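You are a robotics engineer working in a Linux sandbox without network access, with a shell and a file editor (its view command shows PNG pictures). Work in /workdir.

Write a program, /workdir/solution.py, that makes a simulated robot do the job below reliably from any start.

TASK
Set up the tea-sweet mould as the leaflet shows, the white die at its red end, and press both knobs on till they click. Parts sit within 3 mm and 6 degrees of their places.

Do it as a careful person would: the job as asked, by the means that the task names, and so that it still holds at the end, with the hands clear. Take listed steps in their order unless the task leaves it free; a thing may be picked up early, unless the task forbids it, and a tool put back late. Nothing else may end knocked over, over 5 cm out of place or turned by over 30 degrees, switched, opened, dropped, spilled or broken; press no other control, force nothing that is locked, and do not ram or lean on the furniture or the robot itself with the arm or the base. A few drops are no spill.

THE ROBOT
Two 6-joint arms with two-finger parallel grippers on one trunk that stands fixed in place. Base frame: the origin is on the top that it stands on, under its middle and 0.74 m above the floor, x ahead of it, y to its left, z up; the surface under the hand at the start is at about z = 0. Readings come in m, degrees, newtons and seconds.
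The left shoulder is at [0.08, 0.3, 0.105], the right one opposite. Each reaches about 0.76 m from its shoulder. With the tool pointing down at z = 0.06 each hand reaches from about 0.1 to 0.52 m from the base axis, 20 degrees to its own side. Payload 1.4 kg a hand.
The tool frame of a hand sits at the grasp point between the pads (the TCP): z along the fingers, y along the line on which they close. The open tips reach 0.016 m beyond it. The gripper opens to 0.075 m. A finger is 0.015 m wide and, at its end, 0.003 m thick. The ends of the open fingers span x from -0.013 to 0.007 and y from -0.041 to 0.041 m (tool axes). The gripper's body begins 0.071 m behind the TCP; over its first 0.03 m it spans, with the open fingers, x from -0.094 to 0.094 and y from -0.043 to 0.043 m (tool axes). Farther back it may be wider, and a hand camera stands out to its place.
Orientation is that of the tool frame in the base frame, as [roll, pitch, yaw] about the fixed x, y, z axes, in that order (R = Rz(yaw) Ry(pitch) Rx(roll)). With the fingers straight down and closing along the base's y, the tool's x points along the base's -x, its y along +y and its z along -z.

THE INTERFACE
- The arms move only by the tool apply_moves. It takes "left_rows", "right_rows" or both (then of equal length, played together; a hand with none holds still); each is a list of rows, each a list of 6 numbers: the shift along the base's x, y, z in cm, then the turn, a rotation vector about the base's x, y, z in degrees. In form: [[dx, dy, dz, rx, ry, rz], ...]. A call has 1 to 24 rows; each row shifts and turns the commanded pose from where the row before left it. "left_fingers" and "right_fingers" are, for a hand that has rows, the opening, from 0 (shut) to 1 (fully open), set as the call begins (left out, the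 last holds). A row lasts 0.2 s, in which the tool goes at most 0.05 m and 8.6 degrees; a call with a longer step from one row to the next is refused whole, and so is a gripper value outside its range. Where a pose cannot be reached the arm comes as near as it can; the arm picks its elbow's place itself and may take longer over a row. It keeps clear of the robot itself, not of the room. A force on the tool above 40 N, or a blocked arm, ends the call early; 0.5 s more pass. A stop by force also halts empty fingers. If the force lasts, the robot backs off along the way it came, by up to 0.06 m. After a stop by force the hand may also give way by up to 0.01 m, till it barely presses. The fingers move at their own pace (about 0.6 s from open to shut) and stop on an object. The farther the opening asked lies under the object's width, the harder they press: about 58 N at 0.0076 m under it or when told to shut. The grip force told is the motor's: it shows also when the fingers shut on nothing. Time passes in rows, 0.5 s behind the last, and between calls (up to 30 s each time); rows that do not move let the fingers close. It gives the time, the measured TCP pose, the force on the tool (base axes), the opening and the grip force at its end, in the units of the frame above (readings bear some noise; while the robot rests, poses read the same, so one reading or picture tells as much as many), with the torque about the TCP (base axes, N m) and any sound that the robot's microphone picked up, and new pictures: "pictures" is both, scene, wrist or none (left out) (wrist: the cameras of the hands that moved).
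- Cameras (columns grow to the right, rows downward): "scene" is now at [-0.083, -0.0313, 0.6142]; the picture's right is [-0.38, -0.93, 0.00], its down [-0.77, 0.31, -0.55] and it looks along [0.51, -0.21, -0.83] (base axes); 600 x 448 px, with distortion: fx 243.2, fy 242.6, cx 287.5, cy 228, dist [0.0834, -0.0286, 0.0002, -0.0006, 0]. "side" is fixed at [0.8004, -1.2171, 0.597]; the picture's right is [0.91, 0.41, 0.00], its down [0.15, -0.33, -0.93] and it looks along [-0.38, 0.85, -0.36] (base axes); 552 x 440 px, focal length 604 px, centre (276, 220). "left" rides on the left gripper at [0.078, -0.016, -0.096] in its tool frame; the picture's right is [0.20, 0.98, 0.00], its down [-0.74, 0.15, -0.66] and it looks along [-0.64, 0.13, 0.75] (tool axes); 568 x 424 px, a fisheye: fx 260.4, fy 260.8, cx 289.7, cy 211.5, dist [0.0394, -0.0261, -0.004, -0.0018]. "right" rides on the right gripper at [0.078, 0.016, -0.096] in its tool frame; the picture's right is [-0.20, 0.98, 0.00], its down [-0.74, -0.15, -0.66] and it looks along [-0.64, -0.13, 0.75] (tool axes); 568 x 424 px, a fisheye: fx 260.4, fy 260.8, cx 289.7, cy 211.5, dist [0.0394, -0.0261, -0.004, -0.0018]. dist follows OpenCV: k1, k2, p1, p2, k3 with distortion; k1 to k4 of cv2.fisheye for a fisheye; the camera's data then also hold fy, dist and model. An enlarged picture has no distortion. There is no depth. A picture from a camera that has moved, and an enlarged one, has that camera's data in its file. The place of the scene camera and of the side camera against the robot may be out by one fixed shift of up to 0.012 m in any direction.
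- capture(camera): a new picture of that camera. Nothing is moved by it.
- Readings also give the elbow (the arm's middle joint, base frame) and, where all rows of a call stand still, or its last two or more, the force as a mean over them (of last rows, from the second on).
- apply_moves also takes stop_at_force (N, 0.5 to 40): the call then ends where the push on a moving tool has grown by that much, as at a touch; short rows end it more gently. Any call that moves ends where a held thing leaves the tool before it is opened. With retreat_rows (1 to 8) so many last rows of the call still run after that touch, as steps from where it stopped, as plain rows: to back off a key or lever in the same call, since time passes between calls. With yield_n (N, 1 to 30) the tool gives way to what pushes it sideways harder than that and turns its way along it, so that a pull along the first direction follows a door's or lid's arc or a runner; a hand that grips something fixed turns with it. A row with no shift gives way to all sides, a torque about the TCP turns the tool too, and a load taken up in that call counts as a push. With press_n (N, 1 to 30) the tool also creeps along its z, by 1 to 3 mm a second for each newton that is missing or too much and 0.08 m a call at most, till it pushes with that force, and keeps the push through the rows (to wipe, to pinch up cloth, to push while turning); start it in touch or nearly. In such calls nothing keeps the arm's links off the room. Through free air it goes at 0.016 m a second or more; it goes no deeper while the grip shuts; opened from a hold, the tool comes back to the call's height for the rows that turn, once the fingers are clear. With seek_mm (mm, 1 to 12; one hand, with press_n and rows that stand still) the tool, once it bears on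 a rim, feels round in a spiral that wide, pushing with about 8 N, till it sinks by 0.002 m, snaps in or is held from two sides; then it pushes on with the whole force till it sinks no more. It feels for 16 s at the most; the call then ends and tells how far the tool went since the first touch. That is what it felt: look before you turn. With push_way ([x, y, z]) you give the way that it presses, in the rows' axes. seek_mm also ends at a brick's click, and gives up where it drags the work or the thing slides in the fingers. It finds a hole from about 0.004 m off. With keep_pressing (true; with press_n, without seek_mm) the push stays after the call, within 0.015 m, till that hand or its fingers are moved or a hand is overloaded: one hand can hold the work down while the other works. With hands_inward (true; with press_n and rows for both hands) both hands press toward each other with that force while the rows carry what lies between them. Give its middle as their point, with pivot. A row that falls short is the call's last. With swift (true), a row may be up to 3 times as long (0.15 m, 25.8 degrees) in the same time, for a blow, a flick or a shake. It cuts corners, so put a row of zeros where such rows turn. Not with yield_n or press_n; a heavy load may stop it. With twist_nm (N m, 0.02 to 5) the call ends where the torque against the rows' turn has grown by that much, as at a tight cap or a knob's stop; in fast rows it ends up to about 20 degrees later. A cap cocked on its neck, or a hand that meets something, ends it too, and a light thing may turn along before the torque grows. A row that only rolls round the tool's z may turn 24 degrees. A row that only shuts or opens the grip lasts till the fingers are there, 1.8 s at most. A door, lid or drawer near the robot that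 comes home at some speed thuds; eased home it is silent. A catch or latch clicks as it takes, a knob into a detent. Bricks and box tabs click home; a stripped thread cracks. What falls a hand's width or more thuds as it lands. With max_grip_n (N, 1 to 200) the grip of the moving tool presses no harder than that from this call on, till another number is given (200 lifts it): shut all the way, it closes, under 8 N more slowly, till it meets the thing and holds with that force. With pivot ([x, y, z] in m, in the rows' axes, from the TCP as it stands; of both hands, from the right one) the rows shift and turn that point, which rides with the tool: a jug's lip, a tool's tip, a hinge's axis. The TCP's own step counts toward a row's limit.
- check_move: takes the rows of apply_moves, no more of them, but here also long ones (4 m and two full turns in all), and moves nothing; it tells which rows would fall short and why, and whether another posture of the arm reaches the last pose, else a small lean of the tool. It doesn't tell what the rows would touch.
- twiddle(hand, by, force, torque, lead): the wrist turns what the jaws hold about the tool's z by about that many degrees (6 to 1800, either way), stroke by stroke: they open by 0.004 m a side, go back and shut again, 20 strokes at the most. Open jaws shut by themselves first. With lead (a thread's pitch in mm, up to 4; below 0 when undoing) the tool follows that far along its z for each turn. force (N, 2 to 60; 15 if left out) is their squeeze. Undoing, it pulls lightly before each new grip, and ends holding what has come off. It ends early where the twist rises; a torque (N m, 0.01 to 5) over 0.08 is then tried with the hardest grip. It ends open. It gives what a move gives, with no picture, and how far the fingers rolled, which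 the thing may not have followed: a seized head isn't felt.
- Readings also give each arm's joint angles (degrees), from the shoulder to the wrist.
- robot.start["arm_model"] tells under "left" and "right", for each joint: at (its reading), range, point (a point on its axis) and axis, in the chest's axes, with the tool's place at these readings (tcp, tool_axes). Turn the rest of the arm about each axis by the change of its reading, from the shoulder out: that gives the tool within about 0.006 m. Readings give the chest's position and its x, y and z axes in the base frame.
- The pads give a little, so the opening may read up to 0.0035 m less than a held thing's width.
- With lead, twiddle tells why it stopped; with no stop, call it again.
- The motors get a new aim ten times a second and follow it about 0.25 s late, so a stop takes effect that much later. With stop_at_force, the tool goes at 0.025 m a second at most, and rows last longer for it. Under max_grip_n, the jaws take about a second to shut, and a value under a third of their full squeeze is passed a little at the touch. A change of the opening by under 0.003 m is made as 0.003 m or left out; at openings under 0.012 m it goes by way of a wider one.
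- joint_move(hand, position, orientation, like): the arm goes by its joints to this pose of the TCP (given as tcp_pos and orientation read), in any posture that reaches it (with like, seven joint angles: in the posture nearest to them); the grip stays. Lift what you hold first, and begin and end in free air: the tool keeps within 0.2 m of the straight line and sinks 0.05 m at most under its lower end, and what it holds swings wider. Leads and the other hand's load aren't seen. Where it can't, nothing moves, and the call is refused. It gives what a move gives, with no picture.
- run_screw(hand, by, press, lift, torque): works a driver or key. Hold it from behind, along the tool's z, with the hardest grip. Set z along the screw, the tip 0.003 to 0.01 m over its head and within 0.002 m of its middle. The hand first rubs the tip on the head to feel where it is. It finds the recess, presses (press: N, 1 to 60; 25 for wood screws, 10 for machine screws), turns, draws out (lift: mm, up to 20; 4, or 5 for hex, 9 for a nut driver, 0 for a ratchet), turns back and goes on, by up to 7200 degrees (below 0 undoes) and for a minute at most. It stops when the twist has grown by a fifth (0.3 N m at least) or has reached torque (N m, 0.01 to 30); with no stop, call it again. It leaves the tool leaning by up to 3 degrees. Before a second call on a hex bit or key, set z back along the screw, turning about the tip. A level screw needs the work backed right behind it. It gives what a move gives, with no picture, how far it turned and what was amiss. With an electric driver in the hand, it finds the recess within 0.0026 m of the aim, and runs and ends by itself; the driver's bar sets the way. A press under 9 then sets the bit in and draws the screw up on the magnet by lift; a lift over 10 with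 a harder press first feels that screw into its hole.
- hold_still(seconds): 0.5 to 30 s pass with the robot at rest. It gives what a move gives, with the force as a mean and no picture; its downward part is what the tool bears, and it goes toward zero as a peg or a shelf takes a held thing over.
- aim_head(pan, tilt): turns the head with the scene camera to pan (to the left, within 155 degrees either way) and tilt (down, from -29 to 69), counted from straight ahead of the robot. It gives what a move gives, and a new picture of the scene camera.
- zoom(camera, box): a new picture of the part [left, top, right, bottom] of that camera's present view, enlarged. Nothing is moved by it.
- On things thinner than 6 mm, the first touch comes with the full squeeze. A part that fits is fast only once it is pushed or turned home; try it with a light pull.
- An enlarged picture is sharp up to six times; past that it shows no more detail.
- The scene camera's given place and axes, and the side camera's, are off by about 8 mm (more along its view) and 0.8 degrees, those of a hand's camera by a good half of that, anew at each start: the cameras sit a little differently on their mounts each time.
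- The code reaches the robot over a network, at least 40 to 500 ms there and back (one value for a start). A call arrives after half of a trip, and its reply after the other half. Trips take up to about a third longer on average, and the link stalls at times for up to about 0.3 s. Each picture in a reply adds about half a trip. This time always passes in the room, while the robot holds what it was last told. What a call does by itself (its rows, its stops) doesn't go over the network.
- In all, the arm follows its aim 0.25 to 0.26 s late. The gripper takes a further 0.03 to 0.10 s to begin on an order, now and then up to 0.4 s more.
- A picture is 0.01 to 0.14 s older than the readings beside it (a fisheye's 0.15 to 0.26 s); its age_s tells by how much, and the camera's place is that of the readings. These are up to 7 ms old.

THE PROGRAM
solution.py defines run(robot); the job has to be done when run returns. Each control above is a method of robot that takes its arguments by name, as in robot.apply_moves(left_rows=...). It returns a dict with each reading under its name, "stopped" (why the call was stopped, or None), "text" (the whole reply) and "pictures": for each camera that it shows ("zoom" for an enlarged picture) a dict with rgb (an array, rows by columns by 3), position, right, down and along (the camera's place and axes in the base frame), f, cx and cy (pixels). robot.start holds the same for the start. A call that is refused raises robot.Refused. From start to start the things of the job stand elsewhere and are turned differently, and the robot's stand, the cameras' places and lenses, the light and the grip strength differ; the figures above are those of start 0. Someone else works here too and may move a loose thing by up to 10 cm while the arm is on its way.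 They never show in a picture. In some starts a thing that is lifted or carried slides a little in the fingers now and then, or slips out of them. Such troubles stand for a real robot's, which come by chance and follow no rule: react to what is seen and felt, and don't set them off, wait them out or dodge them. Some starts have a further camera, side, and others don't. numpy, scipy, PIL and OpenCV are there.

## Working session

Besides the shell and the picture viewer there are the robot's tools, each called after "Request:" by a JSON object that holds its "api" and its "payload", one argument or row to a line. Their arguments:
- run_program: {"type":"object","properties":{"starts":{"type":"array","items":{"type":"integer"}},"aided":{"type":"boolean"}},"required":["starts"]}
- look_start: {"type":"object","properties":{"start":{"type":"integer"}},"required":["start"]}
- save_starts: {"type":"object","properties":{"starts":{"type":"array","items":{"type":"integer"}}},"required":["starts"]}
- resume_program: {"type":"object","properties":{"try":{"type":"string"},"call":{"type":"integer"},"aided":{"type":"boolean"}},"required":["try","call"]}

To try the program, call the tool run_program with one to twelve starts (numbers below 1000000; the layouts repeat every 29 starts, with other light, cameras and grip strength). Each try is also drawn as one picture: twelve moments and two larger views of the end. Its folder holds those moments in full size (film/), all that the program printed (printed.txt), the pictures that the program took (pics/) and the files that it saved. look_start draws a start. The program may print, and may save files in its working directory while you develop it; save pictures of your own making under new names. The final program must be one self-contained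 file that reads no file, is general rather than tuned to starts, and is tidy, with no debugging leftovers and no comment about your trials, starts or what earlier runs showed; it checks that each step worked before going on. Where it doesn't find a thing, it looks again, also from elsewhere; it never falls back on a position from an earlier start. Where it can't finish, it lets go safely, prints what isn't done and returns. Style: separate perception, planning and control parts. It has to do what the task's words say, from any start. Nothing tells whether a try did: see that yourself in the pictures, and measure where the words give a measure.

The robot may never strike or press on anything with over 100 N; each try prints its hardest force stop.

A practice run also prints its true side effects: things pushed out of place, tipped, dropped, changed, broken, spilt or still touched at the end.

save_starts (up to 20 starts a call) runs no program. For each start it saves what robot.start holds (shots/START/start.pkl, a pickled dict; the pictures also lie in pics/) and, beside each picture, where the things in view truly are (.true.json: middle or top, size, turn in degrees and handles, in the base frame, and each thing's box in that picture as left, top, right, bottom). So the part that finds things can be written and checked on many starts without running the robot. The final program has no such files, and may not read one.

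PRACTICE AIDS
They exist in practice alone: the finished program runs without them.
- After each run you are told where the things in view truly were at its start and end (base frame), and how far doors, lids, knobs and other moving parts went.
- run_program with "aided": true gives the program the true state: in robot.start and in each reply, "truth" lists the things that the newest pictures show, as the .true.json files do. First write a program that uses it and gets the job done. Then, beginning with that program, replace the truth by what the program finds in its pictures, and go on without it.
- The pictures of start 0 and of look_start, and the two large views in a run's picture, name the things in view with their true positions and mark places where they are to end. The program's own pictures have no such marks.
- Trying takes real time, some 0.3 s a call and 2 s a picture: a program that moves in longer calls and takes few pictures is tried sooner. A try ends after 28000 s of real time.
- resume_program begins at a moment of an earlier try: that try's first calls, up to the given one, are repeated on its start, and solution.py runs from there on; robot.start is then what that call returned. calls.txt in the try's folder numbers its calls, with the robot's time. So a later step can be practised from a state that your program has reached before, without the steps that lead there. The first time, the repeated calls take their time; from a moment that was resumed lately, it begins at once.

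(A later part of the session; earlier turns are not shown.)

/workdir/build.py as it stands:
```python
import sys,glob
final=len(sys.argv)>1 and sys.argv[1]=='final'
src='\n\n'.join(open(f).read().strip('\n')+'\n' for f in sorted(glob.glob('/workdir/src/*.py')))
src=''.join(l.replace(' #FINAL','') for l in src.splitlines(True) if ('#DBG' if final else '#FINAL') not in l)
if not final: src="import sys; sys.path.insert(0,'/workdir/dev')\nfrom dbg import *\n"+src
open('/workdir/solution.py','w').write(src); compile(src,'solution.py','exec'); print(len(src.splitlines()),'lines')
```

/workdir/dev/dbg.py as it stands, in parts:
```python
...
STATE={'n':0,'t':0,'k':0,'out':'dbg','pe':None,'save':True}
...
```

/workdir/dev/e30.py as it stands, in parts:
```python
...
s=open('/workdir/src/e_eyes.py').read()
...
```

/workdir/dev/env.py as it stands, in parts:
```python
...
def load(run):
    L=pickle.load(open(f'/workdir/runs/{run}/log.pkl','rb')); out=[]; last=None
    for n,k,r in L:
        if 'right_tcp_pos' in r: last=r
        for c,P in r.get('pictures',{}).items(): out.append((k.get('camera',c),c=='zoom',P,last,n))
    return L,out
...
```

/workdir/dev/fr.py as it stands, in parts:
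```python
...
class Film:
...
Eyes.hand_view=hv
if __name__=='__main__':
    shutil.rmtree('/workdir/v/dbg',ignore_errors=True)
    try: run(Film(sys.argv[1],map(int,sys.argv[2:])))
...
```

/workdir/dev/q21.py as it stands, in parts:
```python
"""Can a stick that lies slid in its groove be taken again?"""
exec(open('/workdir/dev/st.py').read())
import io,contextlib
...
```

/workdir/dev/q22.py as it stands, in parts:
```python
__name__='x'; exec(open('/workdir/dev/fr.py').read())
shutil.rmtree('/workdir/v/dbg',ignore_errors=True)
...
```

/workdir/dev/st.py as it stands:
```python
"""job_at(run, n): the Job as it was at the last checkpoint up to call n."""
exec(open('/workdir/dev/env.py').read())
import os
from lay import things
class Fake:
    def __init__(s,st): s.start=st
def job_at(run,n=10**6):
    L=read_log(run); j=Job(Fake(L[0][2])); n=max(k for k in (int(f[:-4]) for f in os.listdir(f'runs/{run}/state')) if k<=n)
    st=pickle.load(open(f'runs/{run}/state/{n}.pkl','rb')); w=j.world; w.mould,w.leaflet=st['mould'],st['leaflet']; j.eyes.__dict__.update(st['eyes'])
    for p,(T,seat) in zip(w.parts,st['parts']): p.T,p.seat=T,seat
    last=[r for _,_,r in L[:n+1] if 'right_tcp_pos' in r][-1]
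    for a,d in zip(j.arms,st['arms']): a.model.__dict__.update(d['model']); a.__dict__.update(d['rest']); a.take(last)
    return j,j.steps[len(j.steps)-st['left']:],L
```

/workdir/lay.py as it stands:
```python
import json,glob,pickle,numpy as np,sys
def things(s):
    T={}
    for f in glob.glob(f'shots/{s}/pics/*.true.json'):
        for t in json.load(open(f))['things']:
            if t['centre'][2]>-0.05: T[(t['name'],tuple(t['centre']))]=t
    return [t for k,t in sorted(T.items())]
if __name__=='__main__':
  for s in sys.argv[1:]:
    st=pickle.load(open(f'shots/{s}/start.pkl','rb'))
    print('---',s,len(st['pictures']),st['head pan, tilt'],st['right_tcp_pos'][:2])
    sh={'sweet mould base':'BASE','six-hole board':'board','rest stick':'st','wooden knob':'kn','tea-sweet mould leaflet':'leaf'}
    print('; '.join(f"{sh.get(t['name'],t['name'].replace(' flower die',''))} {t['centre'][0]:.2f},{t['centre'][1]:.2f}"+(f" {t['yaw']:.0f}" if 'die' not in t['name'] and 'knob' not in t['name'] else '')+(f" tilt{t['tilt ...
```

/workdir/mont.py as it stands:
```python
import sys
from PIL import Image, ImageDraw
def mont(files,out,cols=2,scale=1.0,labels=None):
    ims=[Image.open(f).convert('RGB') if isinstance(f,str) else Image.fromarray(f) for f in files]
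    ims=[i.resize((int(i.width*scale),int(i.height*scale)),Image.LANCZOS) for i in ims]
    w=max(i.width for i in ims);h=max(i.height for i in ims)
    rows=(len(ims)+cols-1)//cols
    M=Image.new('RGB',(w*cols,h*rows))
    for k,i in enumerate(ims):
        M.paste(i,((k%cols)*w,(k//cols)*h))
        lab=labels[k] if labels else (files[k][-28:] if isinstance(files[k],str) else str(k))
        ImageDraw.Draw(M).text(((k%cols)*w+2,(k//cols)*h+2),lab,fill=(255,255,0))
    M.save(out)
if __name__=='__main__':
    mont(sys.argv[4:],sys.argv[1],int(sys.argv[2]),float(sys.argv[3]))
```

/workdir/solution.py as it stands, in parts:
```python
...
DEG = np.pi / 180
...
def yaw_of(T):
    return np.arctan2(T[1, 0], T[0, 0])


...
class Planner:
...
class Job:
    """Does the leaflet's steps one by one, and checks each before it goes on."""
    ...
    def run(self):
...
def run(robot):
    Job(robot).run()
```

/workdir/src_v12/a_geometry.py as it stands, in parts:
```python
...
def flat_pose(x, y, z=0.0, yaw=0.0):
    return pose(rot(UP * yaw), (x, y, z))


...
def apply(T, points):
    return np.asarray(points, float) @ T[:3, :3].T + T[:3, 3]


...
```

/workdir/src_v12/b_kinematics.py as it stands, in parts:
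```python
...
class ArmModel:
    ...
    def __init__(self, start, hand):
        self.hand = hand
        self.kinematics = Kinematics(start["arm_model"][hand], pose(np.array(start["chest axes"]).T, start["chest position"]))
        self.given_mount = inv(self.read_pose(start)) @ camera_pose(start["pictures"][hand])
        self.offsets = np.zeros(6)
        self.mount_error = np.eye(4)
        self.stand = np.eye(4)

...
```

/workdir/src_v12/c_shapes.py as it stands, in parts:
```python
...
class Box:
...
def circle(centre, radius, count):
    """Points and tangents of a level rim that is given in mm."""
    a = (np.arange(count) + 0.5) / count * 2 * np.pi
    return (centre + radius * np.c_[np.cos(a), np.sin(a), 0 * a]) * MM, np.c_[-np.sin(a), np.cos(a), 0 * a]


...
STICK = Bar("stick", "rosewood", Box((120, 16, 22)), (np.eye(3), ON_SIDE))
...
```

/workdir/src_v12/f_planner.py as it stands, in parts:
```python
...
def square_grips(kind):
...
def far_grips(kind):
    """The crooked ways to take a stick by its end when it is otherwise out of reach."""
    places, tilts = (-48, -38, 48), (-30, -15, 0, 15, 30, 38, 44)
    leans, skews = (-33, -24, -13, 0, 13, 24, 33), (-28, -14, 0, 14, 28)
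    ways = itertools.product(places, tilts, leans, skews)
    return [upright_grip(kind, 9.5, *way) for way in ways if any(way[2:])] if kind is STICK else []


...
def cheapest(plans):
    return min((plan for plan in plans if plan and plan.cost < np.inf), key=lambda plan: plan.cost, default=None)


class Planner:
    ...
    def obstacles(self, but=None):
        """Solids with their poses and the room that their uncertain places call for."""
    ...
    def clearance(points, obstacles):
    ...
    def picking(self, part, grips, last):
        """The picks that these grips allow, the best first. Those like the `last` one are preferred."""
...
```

```bash
cd /workdir; ls runs/044_start381 runs/044_start381/pics | tr '\n' ' ' | cut -c1-3500; python mont.py v/m1.png 3 0.7 runs/044_start381/pics/107_scene.png runs/044_start381/pics/119_right.png runs/044_start381/pics/130_right.png runs/044_start381/pics/135_right.png runs/044_start381/pics/139_right.png runs/044_start381/pics/149_right.png
```

```text
runs/044_start381: calls.txt film film.png pics printed.txt solution.py  runs/044_start381/pics: 000_left.json 000_left.png 000_right.json 000_right.png 000_scene.json 000_scene.png 000_side.json 000_side.png 003_scene.json 003_scene.png 004_scene.json 004_scene.png 008_right.json 008_right.png 010_right.json 010_right.png 013_right.json 013_right.png 017_right.json 017_right.png 021_right.json 021_right.png 024_right.json 024_right.png 028_scene.json 028_scene.png 029_zoom.json 029_zoom.png 030_scene.json 030_scene.png 031_zoom.json 031_zoom.png 032_zoom.json 032_zoom.png 033_zoom.json 033_zoom.png 034_zoom.json 034_zoom.png 035_zoom.json 035_zoom.png 036_zoom.json 036_zoom.png 037_zoom.json 037_zoom.png 041_left.json 041_left.png 045_left.json 045_left.png 049_left.json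 049_left.png 053_left.json 053_left.png 057_left.json 057_left.png 061_left.json 061_left.png 069_right.json 069_right.png 070_zoom.json 070_zoom.png 074_right.json 074_right.png 075_zoom.json 075_zoom.png 083_right.json 083_right.png 084_zoom.json 084_zoom.png 086_right.json 086_right.png 087_zoom.json 087_zoom.png 090_right.json 090_right.png 091_zoom.json 091_zoom.png 101_right.json 101_right.png 102_zoom.json 102_zoom.png 107_scene.json 107_scene.png 108_zoom.json 108_zoom.png 109_zoom.json 109_zoom.png 110_zoom.json 110_zoom.png 111_zoom.json 111_zoom.png 112_zoom.json 112_zoom.png 113_zoom.json 113_zoom.png 114_zoom.json 114_zoom.png 119_right.json 119_right.png 120_zoom.json 120_zoom.png 130_right.json 130_right.png 131_zoom.json 131_zoom.png 135_right.json 135_right.png 136_zoom.json 136_zoom.png 139_right.json 139_right.png 140_zoom.json 140_zoom.png 149_right.json 149_right.png 150_zoom.json 150_zoom.png 154_scene.json 154_scene.png 155_zoom.json 155_zoom.png 156_zoom.json 156_zoom.png 157_zoom.json 157_zoom.png 158_zoom.json 158_zoom.png 159_zoom.json 159_zoom.png 160_zoom.json 160_zoom.png 161_zoom.json 161_zoom.png 162_scene.json 162_scene.png 163_zoom.json 163_zoom.png 164_zoom.json 164_zoom.png 165_zoom.json 165_zoom.png 166_zoom.json 166_zoom.png 167_zoom.json 167_zoom.png 168_zoom.json 168_zoom.png 169_zoom.json 169_zoom.png 170_scene.json 170_scene.png 171_zoom.json 171_zoom.png 172_zoom.json 172_zoom.png 173_zoom.json 173_zoom.png 174_zoom.json 174_zoom.png 175_zoom.json 175_zoom.png 176_zoom.json 176_zoom.png 177_zoom.json 177_zoom.png 180_left.json 180_left.png 182_left.json 182_left.png 187_right.json 187_right.png 189_right.json 189_right.png 194_left.json 194_left.png 197_right.json 197_right.png 199_right.json 199_right.png 201_right.json 201_right.png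 206_scene.json 206_scene.png 207_zoom.json 207_zoom.png 208_zoom.json 208_zoom.png 209_zoom.json 209_zoom.png 210_zoom.json 210_zoom.png 211_zoom.json 211_zoom.png 212_zoom.json 212_zoom.png 213_zoom.json 213_zoom.png 216_left.json 216_left.png 218_left.json 218_left.png 223_right.json 223_right.png 225_right.json 225_right.png 229_left.json 229_left.png 234_right.json 234_right.png 236_right.json 236_right.png 238_right.json 238_right.png 240_right.json 240_right.png 242_right.json 242_right.png 248_left.json 248_left.png 253_right.json 253_right.png 259_left.json 259_left.png 261_left.json 261_left.png 265_right.json 265_right.png 268_right.json 268_right.png 270_right.json 270_right.png 273_right.json 273_right.png 276_right.json 276_right.png 278_right.json 278_right.png 282_left.json 282_left.png 285_left.json 285_left.png 287_left.json 287_left.png 292_right.json 292_right.png 294_right.jso
```

View /workdir/v/m1.png

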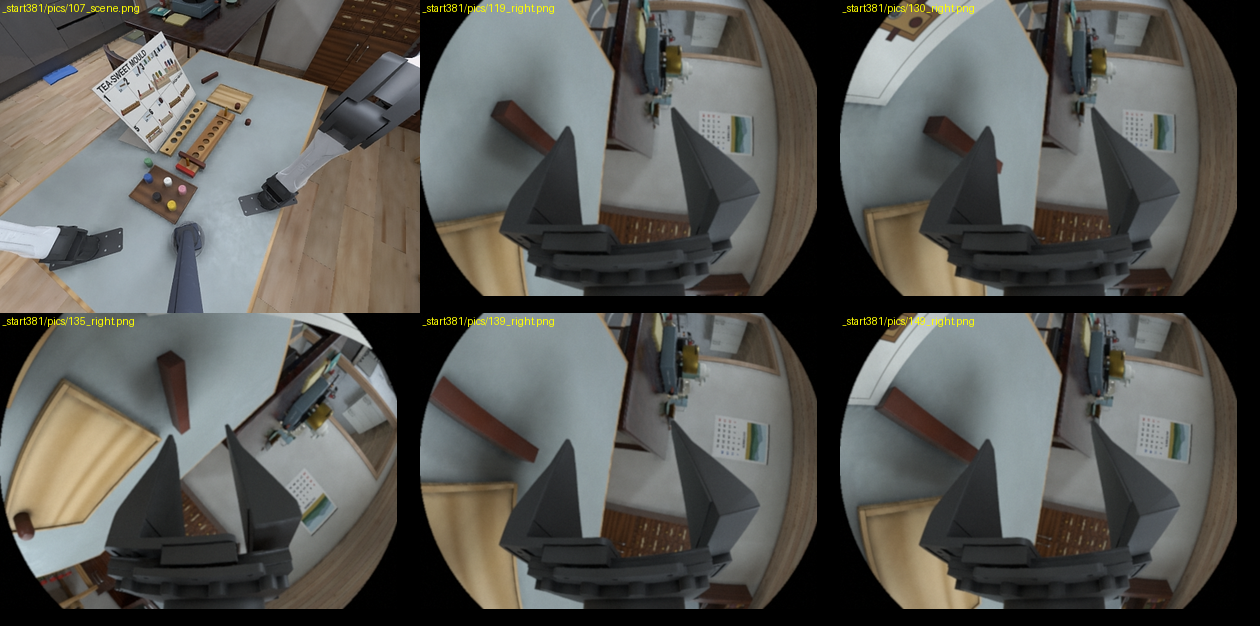

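```bash
cd /workdir; cat dev/env.py; python build.py >/dev/null; cat > dev/q24.py <<'E'
__name__='x'; exec(open('/workdir/dev/fr.py').read())
shutil.rmtree('/workdir/v/dbg',ignore_errors=True)
F=Film('044_start381'); j=Job(F)
_s=Planner.strokes
def strokes(p,stick,bare):
    out=list(_s(p,stick,bare)); print('STROKES',STATE['n'],stick.T[:3,3]*1e3,yaw_of(stick.T)/DEG,[(round(s.cost,1),(s.shift*1e3).round()[:2].tolist()) for s in out])
    pickle.dump(dict(mould=j.world.mould,leaflet=j.world.leaflet,mast=j.world.mast,parts=[(p.T,p.seat) for p in j.world.parts],bare=j.eyes.bare,spots=j.eyes.spots,arms=[a.model.__dict__ for a in j.arms],k=j.world.parts.index(stick)),open(f'/tmp/s381_{STATE["n"]}.pkl','wb'))
    return out
Planner.strokes=strokes
F.pics=[p for p in F.pics if int(os.path.basename(p).split('_')[0])<180]
try: j.run()
except End: pass
E
timeout 560 python dev/q24.py 2>&1 | cut -c1-330 | tail -60; cp solution_final_044.py solution.py
```

```text
import sys,glob,pickle,time
sys.path.insert(0,'/workdir'); sys.path.insert(0,'/workdir/dev')
from dbg import *
STATE["out"]="/workdir/v/dbg"
for _f in sorted(glob.glob('/workdir/src/*.py')): exec(compile(''.join(l if '#FINAL' not in l else '\n' for l in open(_f)),_f,'exec'))
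from mont import mont
np.set_printoptions(linewidth=200,suppress=True,precision=2)
S6=np.array([1e3]*3+[180/np.pi]*3)
def load(run):
    L=pickle.load(open(f'/workdir/runs/{run}/log.pkl','rb')); out=[]; last=None
    for n,k,r in L:
        if 'right_tcp_pos' in r: last=r
        for c,P in r.get('pictures',{}).items(): out.append((k.get('camera',c),c=='zoom',P,last,n))
    return L,out
def overlay(v,items,sc=1.5,crop=None):
    im=np.clip(v.image-4,0,255); im=np.where((v.hidden>0)[...,None],im*.75+[30,0,30],im).astype(np.uint8); im=cv2.resize(im,None,fx=sc,fy=sc,interpolation=cv2.INTER_CUBIC)
    for shape,T in items:
        for q in project_edges(v,T,shape)[1]: cv2.circle(im,tuple((((q+.5)*sc-.5)*8).round().astype(int).tolist()),6,(0,255,255),-1,cv2.LINE_AA,3)
    if crop is not None: im=im[int(crop[1]*sc):int(crop[3]*sc),int(crop[0]*sc):int(crop[2]*sc)]
    return im
PAL={"table":(90,130,130),"white":(255,255,255),"black":(0,0,0),"blue":(0,0,255),"green":(0,220,0),"pink":(255,130,220),"yellow":(255,255,0),"rosewood":(130,0,40),"tray wood":(90,60,20),"mould wood":(230,120,30),"light wood":(230,200,130),"red":(255,0,0)}
def classes(v): return sum(v.share(c)[...,None]*np.array(PAL[c]) for c in COLOURS).astype(np.uint8)
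[91 0s] lowered: -3.0 [ 0.95 -1.23 -2.39  0.07 -0.4  -0.2 ] [0.2, 0.7, 0.9]
[91 0s] centre: 0.82
[91 0s] centre: 0.26
[102 0s] check stick: (137, 165) (712, 776) [ 0.34  0.3  -0.66  0.03  0.19 -0.3 ] [0.76]
[102 0s] checkpoint: 10
STROKES 102 [ 818.06 -304.75   10.95] 117.05441859802116 [(inf, [-125.0, 124.0]), (inf, [-125.0, 124.0]), (inf, [-125.0, 124.0]), (inf, [-125.0, 124.0]), (inf, [-125.0, 124.0]), (inf, [-125.0, 124.0]), (inf, [-125.0, 124.0]), (inf, [-125.0, 124.0]), (inf, [-91.0, 56.0]), (inf, [-91.0, 56.0]), (inf, [-91.0, 56.0]), (inf, [-91.0, 
Trouble: Can't pickle <class 'x.Kinematics'>: import of module 'x' failed
[102 0s] MISHAP: PicklingError("Can't pickle <class 'x.Kinematics'>: import of module 'x' failed")
Traceback (most recent call last):
  File "/workdir/src/h_job.py", line 450, in persist
    task()
    ~~~~^^
  File "/workdir/src/h_job.py", line 461, in <lambda>
    while left and self.persist(lambda: self.do(left[0])):
                                        ~~~~~~~^^^^^^^^^
  File "/workdir/src/h_job.py", line 408, in do
    plan = self.pick(part, step)
  File "/workdir/src/h_job.py", line 173, in pick
    plan, height = self.approach(part, step)
                   ~~~~~~~~~~~~~^^^^^^^^^^^^
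  File "/workdir/src/h_job.py", line 134, in approach
    plan = self.plan_from_above(part, step)
  File "/workdir/src/h_job.py", line 121, in plan_from_above
    stroke = cheapest(self.planner.strokes(part, self.eyes.bare)) if part.kind is STICK else None
                      ~~~~~~~~~~~~~~~~~~~~^^^^^^^^^^^^^^^^^^^^^^
  File "/workdir/dev/q24.py", line 7, in strokes
    pickle.dump(dict(mould=j.world.mould,leaflet=j.world.leaflet,mast=j.world.mast,parts=[(p.T,p.seat) for p in j.world.parts],bare=j.eyes.bare,spots=j.eyes.spots,arms=[a.model.__dict__ for a in j.arms],k=j.world.parts.index(stick)),open(f'/tmp/s381_{STATE["n"]}.pkl','wb'))
    ~~~~~~~~~~~^^^^^^^^^^^^^^^^^^^^^^^^^^^^^^^^^^^^^^^^^^^^^^^^^^^^^^^^^^^^^^^^^^^^^^^^^^^^^^^^^^^^^^^^^^^^^^^^^^^^^^^^^^^^^^^^^^^^^^^^^^^^^^^^^^^^^^^^^^^^^^^^^^^^^^^^^^^^^^^^^^^^^^^^^^^^^^^^^^^^^^^^^^^^^^^^^^^^^^^^^^^^^^^^^^^^^^^^^^^^^^^^^^^^^^^^^^^^^^^^^^^^^^^^^^^^^^^^^^^
_pickle.PicklingError: Can't pickle <class 'x.Kinematics'>: import of module 'x' failed
BUG PicklingError("Can't pickle <class 'x.Kinematics'>: import of module 'x' failed")
[108 0s] mould again: 607 630 [-0.14  0.15 -0.02 -0.11 -0.07 -0.05]
[108 0s] leaflet: [0.77]
[108 0s] mast: 52 60 0.69 [ 1.51 -2.81  0.01]
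[114 0s] survey:
STROKES 114 [ 818.06 -304.75   10.95] 117.05441859802116 [(inf, [-110.0, 104.0]), (inf, [-110.0, 104.0]), (inf, [-110.0, 104.0]), (inf, [-110.0, 104.0]), (inf, [-110.0, 104.0]), (inf, [-110.0, 104.0]), (inf, [-110.0, 104.0]), (inf, [-110.0, 104.0]), (inf, [-76.0, 36.0]), (inf, [-76.0, 36.0]), (inf, [-76.0, 36.0]), (inf, [-76.0, 
Trouble: Can't pickle <class 'x.Kinematics'>: import of module 'x' failed
[114 0s] MISHAP: PicklingError("Can't pickle <class 'x.Kinematics'>: import of module 'x' failed")
Traceback (most recent call last):
  File "/workdir/src/h_job.py", line 450, in persist
    task()
    ~~~~^^
  File "/workdir/src/h_job.py", line 461, in <lambda>
    while left and self.persist(lambda: self.do(left[0])):
                                        ~~~~~~~^^^^^^^^^
  File "/workdir/src/h_job.py", line 408, in do
    plan = self.pick(part, step)
  File "/workdir/src/h_job.py", line 173, in pick
    plan, height = self.approach(part, step)
                   ~~~~~~~~~~~~~^^^^^^^^^^^^
  File "/workdir/src/h_job.py", line 134, in approach
    plan = self.plan_from_above(part, step)
  File "/workdir/src/h_job.py", line 121, in plan_from_above
    stroke = cheapest(self.planner.strokes(part, self.eyes.bare)) if part.kind is STICK else None
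                      ~~~~~~~~~~~~~~~~~~~~^^^^^^^^^^^^^^^^^^^^^^
  File "/workdir/dev/q24.py", line 7, in strokes
    pickle.dump(dict(mould=j.world.mould,leaflet=j.world.leaflet,mast=j.world.mast,parts=[(p.T,p.seat) for p in j.world.parts],bare=j.eyes.bare,spots=j.eyes.spots,arms=[a.model.__dict__ for a in j.arms],k=j.world.parts.index(stick)),open(f'/tmp/s381_{STATE["n"]}.pkl','wb'))
    ~~~~~~~~~~~^^^^^^^^^^^^^^^^^^^^^^^^^^^^^^^^^^^^^^^^^^^^^^^^^^^^^^^^^^^^^^^^^^^^^^^^^^^^^^^^^^^^^^^^^^^^^^^^^^^^^^^^^^^^^^^^^^^^^^^^^^^^^^^^^^^^^^^^^^^^^^^^^^^^^^^^^^^^^^^^^^^^^^^^^^^^^^^^^^^^^^^^^^^^^^^^^^^^^^^^^^^^^^^^^^^^^^^^^^^^^^^^^^^^^^^^^^^^^^^^^^^^^^^^^^^^^^^^^^^
_pickle.PicklingError: Can't pickle <class 'x.Kinematics'>: import of module 'x' failed
BUG PicklingError("Can't pickle <class 'x.Kinematics'>: import of module 'x' failed")
diverged scene /workdir/runs/044_start381/pics/119_right.png
```

```bash
cd /workdir; cat > dev/q24.py <<'E'
__name__='x'; exec(open('/workdir/dev/fr.py').read())
shutil.rmtree('/workdir/v/dbg',ignore_errors=True)
F=Film('044_start381'); j=Job(F)
_s=Planner.strokes
def strokes(p,stick,bare):
    out=list(_s(p,stick,bare)); print('STROKES',STATE['n'],stick.T[:3,3]*1e3,round(yaw_of(stick.T)/DEG),sorted(set((round(s.cost,1),*(s.shift*1e3).round()[:2].tolist()) for s in out)))
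    pickle.dump(dict(mould=j.world.mould,leaflet=j.world.leaflet,mast=j.world.mast,parts=[(p.T,p.seat) for p in j.world.parts],bare=j.eyes.bare,spots=j.eyes.spots,arms=[{k:v for k,v in a.model.__dict__.items() if k!='kinematics'} for a in j.arms],k=j.world.parts.index(stick)),open(f'/tmp/s381_{STATE["n"]}.pkl','wb'))
    return out
Planner.strokes=strokes
F.pics=[p for p in F.pics if int(os.path.basename(p).split('_')[0])<180]
_c=F.capture
def cap(camera):
    f=sys._getframe(1)
    if f.f_code.co_name=='stroke': return None
    return _c(camera)
F.capture=cap
try: j.run()
except End: pass
E
timeout 560 python dev/q24.py 2>&1 | cut -c1-300 | sed -n '/checkpoint: 10/,$p' | grep -v "^ \|Traceback" | head -70
```

```text
[102 0s] checkpoint: 10
STROKES 102 [ 818.06 -304.75   10.95] 117 [(5.5, -91.0, 56.0), (6.5, -91.0, 56.0), (inf, -125.0, 124.0), (inf, -91.0, 56.0)]
[102 0s] draw: 5.48 [ -1.54  72.8   44.14 -11.42  85.9   86.59] [-90.78  55.91  -0.  ] [ 818.06 -304.75   10.95]
diverged right /workdir/runs/044_start381/pics/107_scene.png
```

```bash
cd /workdir; python - <<'E'
import json,glob
for s in (4,381):
    d=json.load(open(glob.glob(f'shots/{s}/pics/*scene*.true.json')[0]))
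    for t in (d if isinstance(d,list) else d.get('things',d)):
        print(s,{k:v for k,v in t.items() if k!='box'})
E
sed -n 1,105p src/b_kinematics.py
```

```text
4 {'name': 'sweet mould base', 'centre': [0.369, -0.166, 0.038], 'size': [0.38, 0.08, 0.076], 'yaw': -45.0, 'tilt': 0, 'foot_top_z': [0.0, 0.076]}
4 {'name': 'rest stick', 'centre': [0.814, -0.297, 0.011], 'size': [0.016, 0.12, 0.022], 'yaw': -153.0, 'tilt': 0, 'foot_top_z': [0.0, 0.022]}
4 {'name': 'rest stick', 'centre': [0.629, -0.346, 0.018], 'size': [0.016, 0.12, 0.022], 'yaw': 45.0, 'tilt': 0, 'foot_top_z': [0.007, 0.029]}
4 {'name': 'white flower die', 'centre': [0.203, 0.034, 0.027], 'size': [0.028, 0.028, 0.039], 'yaw': -44.0, 'tilt': 0, 'foot_top_z': [0.007, 0.046]}
4 {'name': 'yellow flower die', 'centre': [0.114, 0.033, 0.027], 'size': [0.028, 0.028, 0.039], 'yaw': -44.0, 'tilt': 0, 'foot_top_z': [0.007, 0.046]}
4 {'name': 'green flower die', 'centre': [0.312, 0.098, 0.02], 'size': [0.028, 0.028, 0.039], 'yaw': -143.0, 'tilt': 0, 'foot_top_z': [0.0, 0.039]}
4 {'name': 'pink flower die', 'centre': [0.16, -0.011, 0.027], 'size': [0.028, 0.028, 0.039], 'yaw': -44.0, 'tilt': 0, 'foot_top_z': [0.007, 0.046]}
4 {'name': 'blue flower die', 'centre': [0.237, 0.102, 0.027], 'size': [0.028, 0.028, 0.039], 'yaw': -11.0, 'tilt': 0, 'foot_top_z': [0.007, 0.046]}
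4 {'name': 'black flower die', 'centre': [0.157, 0.078, 0.027], 'size': [0.028, 0.028, 0.039], 'yaw': -44.0, 'tilt': 0, 'foot_top_z': [0.007, 0.046]}
4 {'name': 'six-hole board', 'centre': [0.479, -0.086, 0.01], 'size': [0.356, 0.054, 0.02], 'yaw': -41.0, 'tilt': 0, 'foot_top_z': [0.0, 0.02]}
4 {'name': 'wooden knob', 'centre': [0.43, -0.376, 0.013], 'size': [0.026, 0.026, 0.026], 'yaw': -143.0, 'tilt': 0, 'foot_top_z': [0.0, 0.026]}
4 {'name': 'wooden knob', 'centre': [0.539, -0.363, 0.02], 'size': [0.026, 0.026, 0.026], 'yaw': -19.0, 'tilt': 0, 'foot_top_z': [0.007, 0.033]}
4 {'name': 'fittings tray', 'centre': [0.622, -0.354, 0.006], 'size': [0.16, 0.2, 0.011], 'yaw': -45.0, 'tilt': 0, 'foot_top_z': [0.0, 0.011]}
4 {'name': 'tea-sweet mould leaflet', 'centre': [0.579, 0.073, 0.133], 'size': [0.42, 0.193, 0.265], 'yaw': -45.0, 'tilt': 0, 'foot_top_z': [0.0, 0.265]}
4 {'name': 'die tray', 'centre': [0.18, 0.056, 0.006], 'size': [0.15, 0.2, 0.011], 'yaw': -44.0, 'tilt': 0, 'foot_top_z': [0.0, 0.011]}
381 {'name': 'sweet mould base', 'centre': [0.369, -0.166, 0.038], 'size': [0.38, 0.08, 0.076], 'yaw': -45.0, 'tilt': 0, 'foot_top_z': [0.0, 0.076]}
381 {'name': 'rest stick', 'centre': [0.814, -0.297, 0.011], 'size': [0.016, 0.12, 0.022], 'yaw': -153.0, 'tilt': 0, 'foot_top_z': [0.0, 0.022]}
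381 {'name': 'rest stick', 'centre': [0.629, -0.346, 0.018], 'size': [0.016, 0.12, 0.022], 'yaw': 45.0, 'tilt': 0, 'foot_top_z': [0.007, 0.029]}
381 {'name': 'white flower die', 'centre': [0.203, 0.034, 0.027], 'size': [0.028, 0.028, 0.039], 'yaw': -44.0, 'tilt': 0, 'foot_top_z': [0.007, 0.046]}
381 {'name': 'yellow flower die', 'centre': [0.114, 0.033, 0.027], 'size': [0.028, 0.028, 0.039], 'yaw': -44.0, 'tilt': 0, 'foot_top_z': [0.007, 0.046]}
381 {'name': 'green flower die', 'centre': [0.312, 0.098, 0.02], 'size': [0.028, 0.028, 0.039], 'yaw': -143.0, 'tilt': 0, 'foot_top_z': [0.0, 0.039]}
381 {'name': 'pink flower die', 'centre': [0.16, -0.011, 0.027], 'size': [0.028, 0.028, 0.039], 'yaw': -44.0, 'tilt': 0, 'foot_top_z': [0.007, 0.046]}
381 {'name': 'blue flower die', 'centre': [0.237, 0.102, 0.027], 'size': [0.028, 0.028, 0.039], 'yaw': -11.0, 'tilt': 0, 'foot_top_z': [0.007, 0.046]}
381 {'name': 'black flower die', 'centre': [0.157, 0.078, 0.027], 'size': [0.028, 0.028, 0.039], 'yaw': -44.0, 'tilt': 0, 'foot_top_z': [0.007, 0.046]}
381 {'name': 'six-hole board', 'centre': [0.479, -0.086, 0.01], 'size': [0.356, 0.054, 0.02], 'yaw': -41.0, 'tilt': 0, 'foot_top_z': [0.0, 0.02]}
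381 {'name': 'wooden knob', 'centre': [0.43, -0.376, 0.013], 'size': [0.026, 0.026, 0.026], 'yaw': -143.0, 'tilt': 0, 'foot_top_z': [0.0, 0.026]}
381 {'name': 'wooden knob', 'centre': [0.539, -0.363, 0.02], 'size': [0.026, 0.026, 0.026], 'yaw': -19.0, 'tilt': 0, 'foot_top_z': [0.007, 0.033]}
381 {'name': 'fittings tray', 'centre': [0.622, -0.354, 0.006], 'size': [0.16, 0.2, 0.011], 'yaw': -45.0, 'tilt': 0, 'foot_top_z': [0.0, 0.011]}
381 {'name': 'tea-sweet mould leaflet', 'centre': [0.581, 0.066, 0.133], 'size': [0.42, 0.193, 0.265], 'yaw': -45.0, 'tilt': 0, 'foot_top_z': [0.0, 0.265]}
381 {'name': 'die tray', 'centre': [0.18, 0.056, 0.006], 'size': [0.15, 0.2, 0.011], 'yaw': -44.0, 'tilt': 0, 'foot_top_z': [0.0, 0.011]}
# =====================================================================================================
# The arm model
# =====================================================================================================

LEAST_BEND = 16 * DEG       # of the elbow
STEADY_BEND = 34 * DEG      # with a straighter elbow, the hand is not quite where it is read to be


class Kinematics:
    """One arm: a yaw joint, three parallel pitch joints, a sideways wrist joint and a roll joint."""

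    JOINTS = [0, 1, 3, 4, 5, 6]

    def __init__(self, model, chest):
        self.at = np.radians(model["at"])[self.JOINTS]
        self.limits = np.radians(model["range"])[self.JOINTS]
        self.points = apply(chest, np.array(model["point"])[self.JOINTS])
        self.axes = unit(np.array(model["axis"])[self.JOINTS] @ chest[:3, :3].T)
        self.tool = chest @ pose(rot(rotvec(np.array(model["tool_axes"]).T)), model["tcp"])
        self.foot = self.points[0] * (1, 1, 0)
        self.out = unit(np.cross(self.axes[1], UP))
        # The wrist point is where the last two axes cross.
        wrist = self.points[5] + self.axes[5] * ((self.points[4] - self.points[5]) @ self.axes[5])
        self.wrist_in_tool = apply(inv(self.tool), wrist)
        chain = [self._in_plane(p - self.foot, self.out) for p in (*self.points[1:4], wrist)]
        self.shoulder = chain[0]
        self.links = np.diff(chain)
        self.straight = self.at[2] - np.angle(self.links[1] / self.links[0])
        self.limits[2, 0] = self.straight + 12 * DEG

    @staticmethod
    def _in_plane(v, out):
        """A vector of the arm's plane as a complex number whose angle grows with the pitch joints."""
        return complex(v[2], v @ out)

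    def forward(self, q):
        T = np.eye(4)
        for axis, point, turn in zip(self.axes, self.points, q - self.at):
            R = rot(axis * turn)
            T = T @ pose(R, point - R @ point)
        return T @ self.tool

    def inverse(self, T, bend=0.0):
        """The elbow-up joint angles for a tool pose, or for the nearest that leaves the elbow bent by `bend`."""
        wrist = apply(T, self.wrist_in_tool) - self.foot
        out = unit(wrist * (1, 1, 0))
        swing = np.arctan2(np.cross(self.out, out)[2], self.out @ out)
        R = rot(-UP * swing) @ T[:3, :3] @ self.tool[:3, :3].T
        pitch_axis, side_axis, roll_axis = self.axes[3:]
        roll_now = R @ roll_axis
        side = np.arcsin(np.clip(roll_now @ pitch_axis, -1, 1)) - np.arcsin(roll_axis @ pitch_axis)
        side *= np.sign(np.cross(side_axis, roll_axis) @ pitch_axis)
        pitch = np.angle(self._in_plane(roll_now, self.out) / self._in_plane(roll_axis, self.out))
        roll = rotvec(rot(-side_axis * side) @ rot(-pitch_axis * pitch) @ R) @ roll_axis
        span = self._in_plane(wrist, out) - self.links[2] * np.exp(1j * pitch) - self.shoulder
        upper, fore = abs(self.links[:2])
        span *= min(1, abs(upper + fore * np.exp(1j * bend)) / abs(span))
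        cosine = (abs(span) ** 2 + upper ** 2 - fore ** 2) / (2 * upper * abs(span))
        elbow = span / abs(span) * upper * np.exp(-1j * np.arccos(np.clip(cosine, -1, 1)))
        first, second = np.angle(elbow / self.links[0]), np.angle((span - elbow) / self.links[1])
        return wrap(self.at + (swing * self.axes[0][2], first, second - first, pitch - second, side, roll))

    def slack(self, q):
        """How far each joint is from its nearer limit."""
        return np.minimum(q - self.limits[:, 0], self.limits[:, 1] - q)


class ArmModel:
    """Where a hand and its camera truly are for given readings: each joint reads off by a fixed angle
    and droops under the arm's weight, and the arm and its camera sit a little off their given places."""

    def __init__(self, start, hand):
        self.hand = hand
        self.kinematics = Kinematics(start["arm_model"][hand], pose(np.array(start["chest axes"]).T, start["chest position"]))
        self.given_mount = inv(self.read_pose(start)) @ camera_pose(start["pictures"][hand])
        self.offsets = np.zeros(6)
        self.mount_error = np.eye(4)
        self.stand = np.eye(4)

    def read_pose(self, reply):
        return pose(from_euler(reply[self.hand + "_orientation"]), reply[self.hand + "_tcp_pos"])

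    @property
    def foot(self):
        return apply(self.stand, self.kinematics.foot) * (1, 1, 0)

    def errors(self, q):
        upper_arm, hand = np.sin(q[1]), np.sin(q[1:4].sum())
        return self.offsets + np.radians((0, 0.6 * upper_arm + 0.13 * hand, 0.13 * hand, 0.7 * hand, 0.7 * np.cos(q[4]), 0))

    def tool(self, q):
        return self.stand @ self.kinematics.forward(q + self.errors(q))

    def camera(self, q):
        return self.tool(q) @ self.given_mount @ self.mount_error

    def joints(self, T, bend=0.0):
        q = self.kinematics.inverse(inv(self.stand) @ T, bend)
        return q - self.errors(q - self.offsets)

    def nearest_joints(self, T, bend=LEAST_BEND):
        return np.clip(self.joints(T, bend), *(self.kinematics.limits + (DEG, -DEG)).T)

    def bend(self, q):
        return q[2] - self.kinematics.straight
```

```bash
cd /workdir; sed -n '/^class Hand/,/^def \|^class [A-GI-Z]/p' src/c_shapes.py | head -90; sed -n '/^class World/,$p' src/c_shapes.py; cat runs/044_start381/calls.txt | sed -n 100,156p | cut -c1-160
```

```text
class Hand:
    """The gripper at a given opening, in the tool frame."""

    solid_colour = False
    PAD = 10 * MM       # how far beyond the tool's origin a part is gripped
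    TIP = np.array([(7, 0, 16), (-5.5, 0, 16), (7, 2.6, 16), (-5.5, 2.6, 16),
                    (7, 0, -12), (7, 7, -12), (-29, 0, -12), (-29, 7, -12)]) * MM
    ROOT = np.array([(7, 0, -12), (7, 7, -12), (-29, 0, -12), (-29, 7, -12), (-54, 1, -39), (-54, 19, -39),
                     (7, 2, -52), (7, 25, -52), (-54, 2, -52), (-54, 25, -52)]) * MM
    SLIDE = Box((102, 28, 19), (-43, 14, -61.5)).vertices
    PALM = Box((102, 96, 26), (-43, 0, -76)).vertices
    MOTOR = Cylinder((32, -188), (32, -88)).vertices - X * 44.5 * MM
    CAMERA = Box((30, 56, 30), (91, 0, -108)).vertices
    BRACKET = Box((90, 40, 24), (35, 0, -116)).vertices
    RIDGES = (((6.1, 2.2, 14), (6.1, 6.3, -9)), ((6.3, 7.5, -14), (6.4, 15.8, -34)),
              ((-5.5, -0.6, 14), (-27.2, 0.1, -10)), ((-30.5, 0.4, -14), (-46.9, 1.6, -32)))
    FINGER_SKIN = np.vstack([skin(TIP, 4 * MM), skin(ROOT, 7 * MM), skin(SLIDE, 16 * MM)])
    BODY_SKIN = np.vstack([skin(body, 16 * MM) for body in (PALM, MOTOR, CAMERA, BRACKET)])

    def __init__(self, opening):
        self.opening = opening

    def on_side(self, points, side):
        return (points + Y * self.opening / 2) * (1, side, 1)

    def bodies(self, sides=(-1, 1)):
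        """The convex pieces that the hand's camera sees, with the fingers on these sides."""
        return ([self.on_side(piece, side) for piece in (self.TIP, self.ROOT) for side in sides]
                + [self.on_side(self.SLIDE, side) for side in (-1, 1)] + [self.PALM])

    def skin(self):
        return np.vstack([self.on_side(self.FINGER_SKIN, side) for side in (-1, 1)] + [self.BODY_SKIN])

    def edges(self, eye):
        points, tangents = joined(line(a, b, 11) for a, b in self.RIDGES)
        return np.vstack([self.on_side(points, side) for side in (-1, 1)]), np.vstack([tangents * (1, -1, 1), tangents])


# =====================================================================================================
# The steps of the job, and what is known of the table
# =====================================================================================================

@dataclass
class Step:
class World:
    """What is known of the table."""

    def __init__(self, steps):
        self.mould = self.leaflet = None
        self.mast = np.eye(4)
        self.parts = [Part(step.kind) for step in steps]

    def move_mould(self, T):
        self.mould = levelled(T)
        for part in self.parts:
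            if part.seat is not None:
                part.T = self.mould @ part.seat

    def settle(self, part, seat):
        part.seat, part.T = seat, self.mould @ seat

    def fulfils(self, step):
        return any(gap(part.seat, step.seat) < 20 * MM for part in self.seated(step.kind))

    def assembly(self):
        """The mould with all that sits in it, in the mould's frame."""
        return Group([(MOULD, np.eye(4))] + [(PEG, flat_pose(at * MM, 0)) for at in PEGS]
                     + [(part.kind, part.seat) for part in self.parts if part.seat is not None])

    def floors(self):
        """The heights of the table, the mould and, once it is on, the board."""
        return [0.0, MOULD_TOP * MM] + [part.T[2, 3] + BOARD.top * MM for part in self.seated(BOARD)]

    def floor_at(self, points):
        x, y = abs(apply(inv(self.mould), points).T[:2] / MM)
        level = sum((x < plank.x) & (y < plank.y) for plank in (MOULD, BOARD)[:len(self.floors()) - 1])
        return np.array(self.floors())[level]

    def cuts_mould(self, kind, T):
        """Whether a part at T would reach well deeper into the mould than its sockets go."""
        x, y, z = apply(inv(self.mould) @ T, kind.skin).T / MM
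        return ((abs(x) < MOULD.x - 8) & (abs(y) < MOULD.y - 8) & (z < MOULD_TOP - SOCKET_DEPTH - 6)).any()

    def seated(self, kind):
        return [part for part in self.parts if part.seat is not None and part.kind is kind]

    def loose(self, kind=None):
        return [part for part in self.parts if part.seat is None and kind in (None, part.kind)]
100 209.3 s apply_moves
101 210.4 s apply_moves
102 214.8 s apply_moves
103 220.2 s apply_moves
104 222.1 s apply_moves
105 226.1 s apply_moves
106 226.2 s capture
107 226.5 s zoom
108 233.7 s apply_moves
109 235.3 s apply_moves
110 235.3 s capture
111 235.7 s zoom
112 244.9 s apply_moves
113 246.5 s apply_moves
114 246.5 s capture
115 246.7 s zoom
116 252.3 s apply_moves
117 253.3 s apply_moves
118 257.5 s apply_moves
119 262.9 s apply_moves
120 265.0 s apply_moves
121 269.0 s apply_moves
122 269.1 s capture
123 269.2 s zoom
124 273.2 s apply_moves
125 278.6 s apply_moves
126 281.3 s apply_moves
127 281.4 s capture
128 281.5 s zoom
129 281.8 s zoom
130 281.9 s zoom
131 282.0 s zoom
132 282.1 s zoom
133 282.2 s zoom
134 282.3 s zoom
135 288.3 s capture
136 288.4 s zoom
137 288.7 s zoom
138 288.8 s zoom
139 288.9 s zoom
140 289.0 s zoom
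141 289.1 s zoom
142 289.2 s zoom
143 295.4 s capture
144 295.5 s zoom
145 295.7 s zoom
146 295.8 s zoom
147 295.9 s zoom
148 296.0 s zoom
149 296.1 s zoom
150 296.2 s zoom
151 302.5 s apply_moves
152 303.7 s apply_moves
153 303.7 s capture
154 306.8 s apply_moves
155 306.9 s capture
156 312.6 s apply_moves
```

```bash
cd /workdir; cat > dev/q25.py <<'E'
exec(open('/workdir/dev/st.py').read())
def state(f='/tmp/s381_102.pkl'):
    d=pickle.load(open(f,'rb')); j=Job(Fake(pickle.load(open('shots/381/start.pkl','rb')))); w=j.world
    w.mould,w.leaflet,w.mast=d['mould'],d['leaflet'],d['mast']
    for p,(T,seat) in zip(w.parts,d['parts']): p.T,p.seat=T,seat
    j.eyes.bare,j.eyes.spots=d['bare'],d['spots']
    for a,m in zip(j.arms,d['arms']): a.model.__dict__.update(m)
    return j,w.parts[d['k']]
def px(p): return (int((0.1-p[1])*1200),int((0.98-p[0])*1200))
def draw(j):
    im=np.full((700,900,3),255,np.uint8)
    for b in j.eyes.bare: cv2.circle(im,px(b),3,(220,240,220),-1)
    for solid,T,_ in j.planner.obstacles():
        cv2.polylines(im,[cv2.convexHull(np.array([px(p) for p in apply(T,solid.vertices)]))],True,(0,0,0))
    cv2.polylines(im,[cv2.convexHull(np.array([px(p) for p in apply(flat_pose(.622,-.354,0,-45*DEG),Box((160,200,11)).vertices)]))],True,(0,128,200))
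    return im
if __name__=='__main__':
    j,st=state(); print(j.arms[0].model.foot, np.degrees(j.arms[0].model.offsets))
    from multiprocessing import Pool
    def one(a):
        x,y,yaw=a; st.T=flat_pose(x,y,.011,yaw*DEG); j.planner.caution=0.
        if j.planner.clearance(apply(st.T,STICK.skin),j.planner.obstacles(st))<0: return -1
        j.planner.arms=j.arms[:1]
        p=cheapest(j.planner.picking(st,square_grips(STICK)+far_grips(STICK),None)); return p.cost if p else np.inf
    ims=[]
    t=time.time(); print(one((.727,-.235,117)),time.time()-t,os.cpu_count())
    for yaw in (117,150):
        G=[(x,y,yaw) for x in np.arange(.6,.8,.03) for y in np.arange(-.56,-.15,.04)]
        with Pool(os.cpu_count()) as P: C=P.map(one,G)
        im=draw(j)
        for (x,y,_),c in zip(G,C): cv2.putText(im,'-' if c==np.inf else 'x' if c<0 else '%.0f'%c,px((x,y)),0,.45,(0,0,255))
        ims.append(im[:600,150:850])
    cv2.imwrite('v/map.png',cv2.resize(np.hstack(ims),None,fx=.85,fy=.85,interpolation=cv2.INTER_AREA))
E
timeout 560 python dev/q25.py
```

```text
[ 0.05 -0.3  -0.  ] [-0.17 -0.21 -0.09 -2.01  0.09 -2.39]
9.950656617901634 0.6954431533813477 2
```

View /workdir/v/map.png

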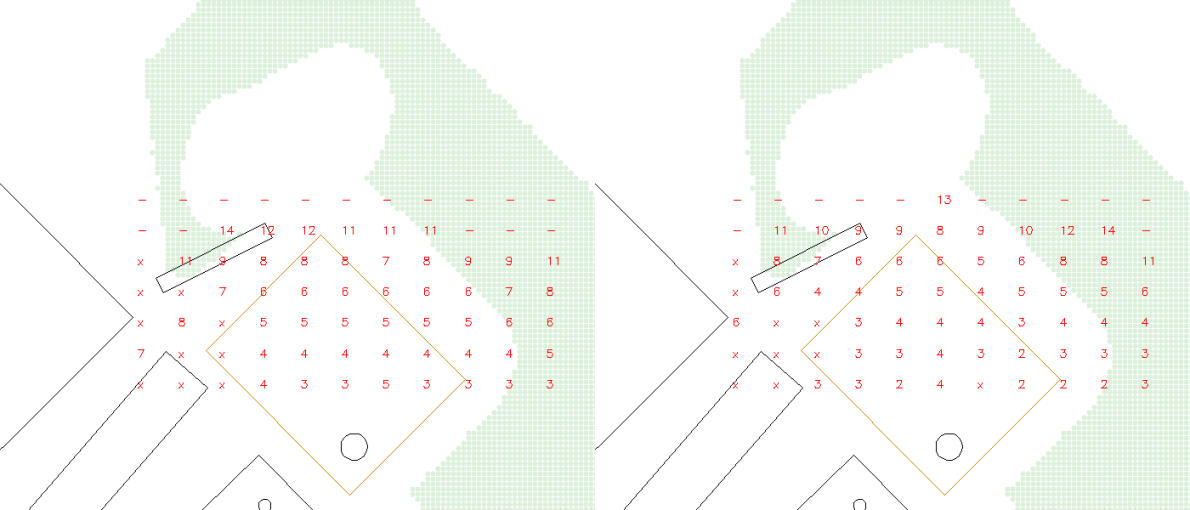

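```bash
cd /workdir; sed -n 66,100p runs/044_start381/calls.txt | cut -c1-160; diff runs/044_start381/solution.py solution_final_044.py | head; cat runs/044_start381/pics/107_scene.json | tr -d ' \n' | cut -c1-600; echo; timeout 500 python dev/q24.py 2>&1 | cut -c1-260 | grep -v "^ \|Traceback" | grep -i "finds stick\|leaflet\|calibrated\|register\|STROKES\|plan\|look"
```

```text
66 142.8 s capture
67 142.9 s zoom
68 147.9 s apply_moves
69 147.9 s capture
70 148.0 s zoom
71 152.3 s apply_moves
72 152.4 s capture
73 152.5 s zoom
74 157.0 s apply_moves
75 159.8 s apply_moves
76 162.8 s apply_moves
77 165.7 s apply_moves
78 166.7 s apply_moves
79 168.3 s apply_moves
80 171.8 s apply_moves
81 171.9 s capture
82 172.0 s zoom
83 178.4 s apply_moves
84 183.8 s apply_moves
85 184.5 s apply_moves
86 184.6 s capture
87 184.7 s zoom
88 184.9 s zoom
89 185.0 s zoom
90 185.1 s zoom
91 185.2 s zoom
92 185.3 s zoom
93 185.4 s zoom
94 196.6 s apply_moves
95 199.7 s apply_moves
96 201.3 s apply_moves
97 201.3 s capture
98 201.7 s zoom
99 203.9 s apply_moves
100 209.3 s apply_moves
{"position":[-0.0818,-0.021,0.612],"right":[-0.2584,-0.966,0.0],"down":[-0.8186,0.219,-0.531],"along":[0.513,-0.1372,-0.8474],"f":239.2,"cx":287.5,"cy":228.0,"fy":238.7,"dist":[0.0834,-0.0286,0.0002,-0.0006,0],"model":"radial","age_s":0.102}

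[4 0s] leaflet: [0.34, 0.77]
[24 0s] calibrated: 6 6 [-0.17 -0.21 -0.09 -2.01  0.09 -2.39] [ 2.39  3.97  6.84 -0.14 -0.16 -0.12] [ 372.56 -169.99] -45.72
[29 0s] register: 406 412 [-0.89 -0.42 18.43  0.08 -0.28 -0.38]
[31 0s] leaflet: [0.77]
[37 0s] finds stick: [(0.92, 818.0, -305.0, 11.0, 1), (0.76, 632.0, -353.0, 18.0, 1), (0.47, 557.0, -379.0, 11.0, 1)]
[61 0s] calibrated: 6 6 [ 0.3  -0.15  0.43 -0.6  -1.58  1.98] [-1.9   2.13  8.87  0.15 -0.04 -0.11] [ 372.53 -170.01] -45.7
[61 0s] plan stick: right 4.99 [  3.81  46.95  63.73  44.24 117.57  44.42] tilt 38.0 0.0 [-51.16   0.    15.42] False None
[70 0s] look stick: 0.89 [ 633.79 -352.47   17.91] [ 1.67  0.53 -0.01] 1.0
[70 0s] plan stick: right 4.42 [  3.89  47.57  62.62  44.87 117.7   44.71] tilt 38.0 0.0 [-51.16   0.    15.42] False None
[75 0s] look stick: 0.75 [ 633.54 -354.15   18.11] [-0.25 -1.69  0.19] 1.0
STROKES 102 [ 818.06 -304.75   10.95] 117 [(5.5, -91.0, 56.0), (6.5, -91.0, 56.0), (inf, -125.0, 124.0), (inf, -91.0, 56.0)]
```

```bash
cd /workdir; sed -i 's/^    return out$/    return [] if STATE["n"]==102 else out/' dev/q24.py; timeout 560 python dev/q24.py 2>&1 | cut -c1-300 | sed -n '/checkpoint: 10/,$p' | grep -v "^ \|Traceback\|settle\|stroke:" | head -70
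```

```text
[102 0s] checkpoint: 10
STROKES 102 [ 818.06 -304.75   10.95] 117 [(5.5, -91.0, 56.0), (6.5, -91.0, 56.0), (inf, -125.0, 124.0), (inf, -91.0, 56.0)]
Trouble: no hand can take the stick
[102 0s] MISHAP: Mishap('no hand can take the stick')
[108 0s] mould again: 607 630 [-0.14  0.15 -0.02 -0.11 -0.07 -0.05]
[108 0s] leaflet: [0.77]
[108 0s] mast: 52 60 0.69 [ 1.51 -2.81  0.01]
[114 0s] finds stick: [(0.79, 818.0, -305.0, 11.0, 1), (0.34, 251.0, -15.0, 11.0, 1)]
[114 0s] survey:
STROKES 114 [ 818.07 -304.75   10.95] 117 [(7.1, -76.0, 36.0), (7.7, -76.0, 36.0), (inf, -110.0, 104.0), (inf, -76.0, 36.0)]
[114 0s] draw: 7.1 [ -1.54  72.8   44.14 -11.42  85.9   86.59] [-75.78  35.91  -0.  ] [ 818.07 -304.75   10.95]
[120 0s] look stick: 0.74 [ 817.72 -301.3    10.88] [-0.35  3.45 -0.07] 1.0
[130 0s] track stick: 0.45 [(0.46, 8)]
[130 0s] lost stick:
Trouble: the stick is not where it was
[130 0s] MISHAP: Mishap('the stick is not where it was')
diverged scene /workdir/runs/044_start381/pics/131_zoom.png
```

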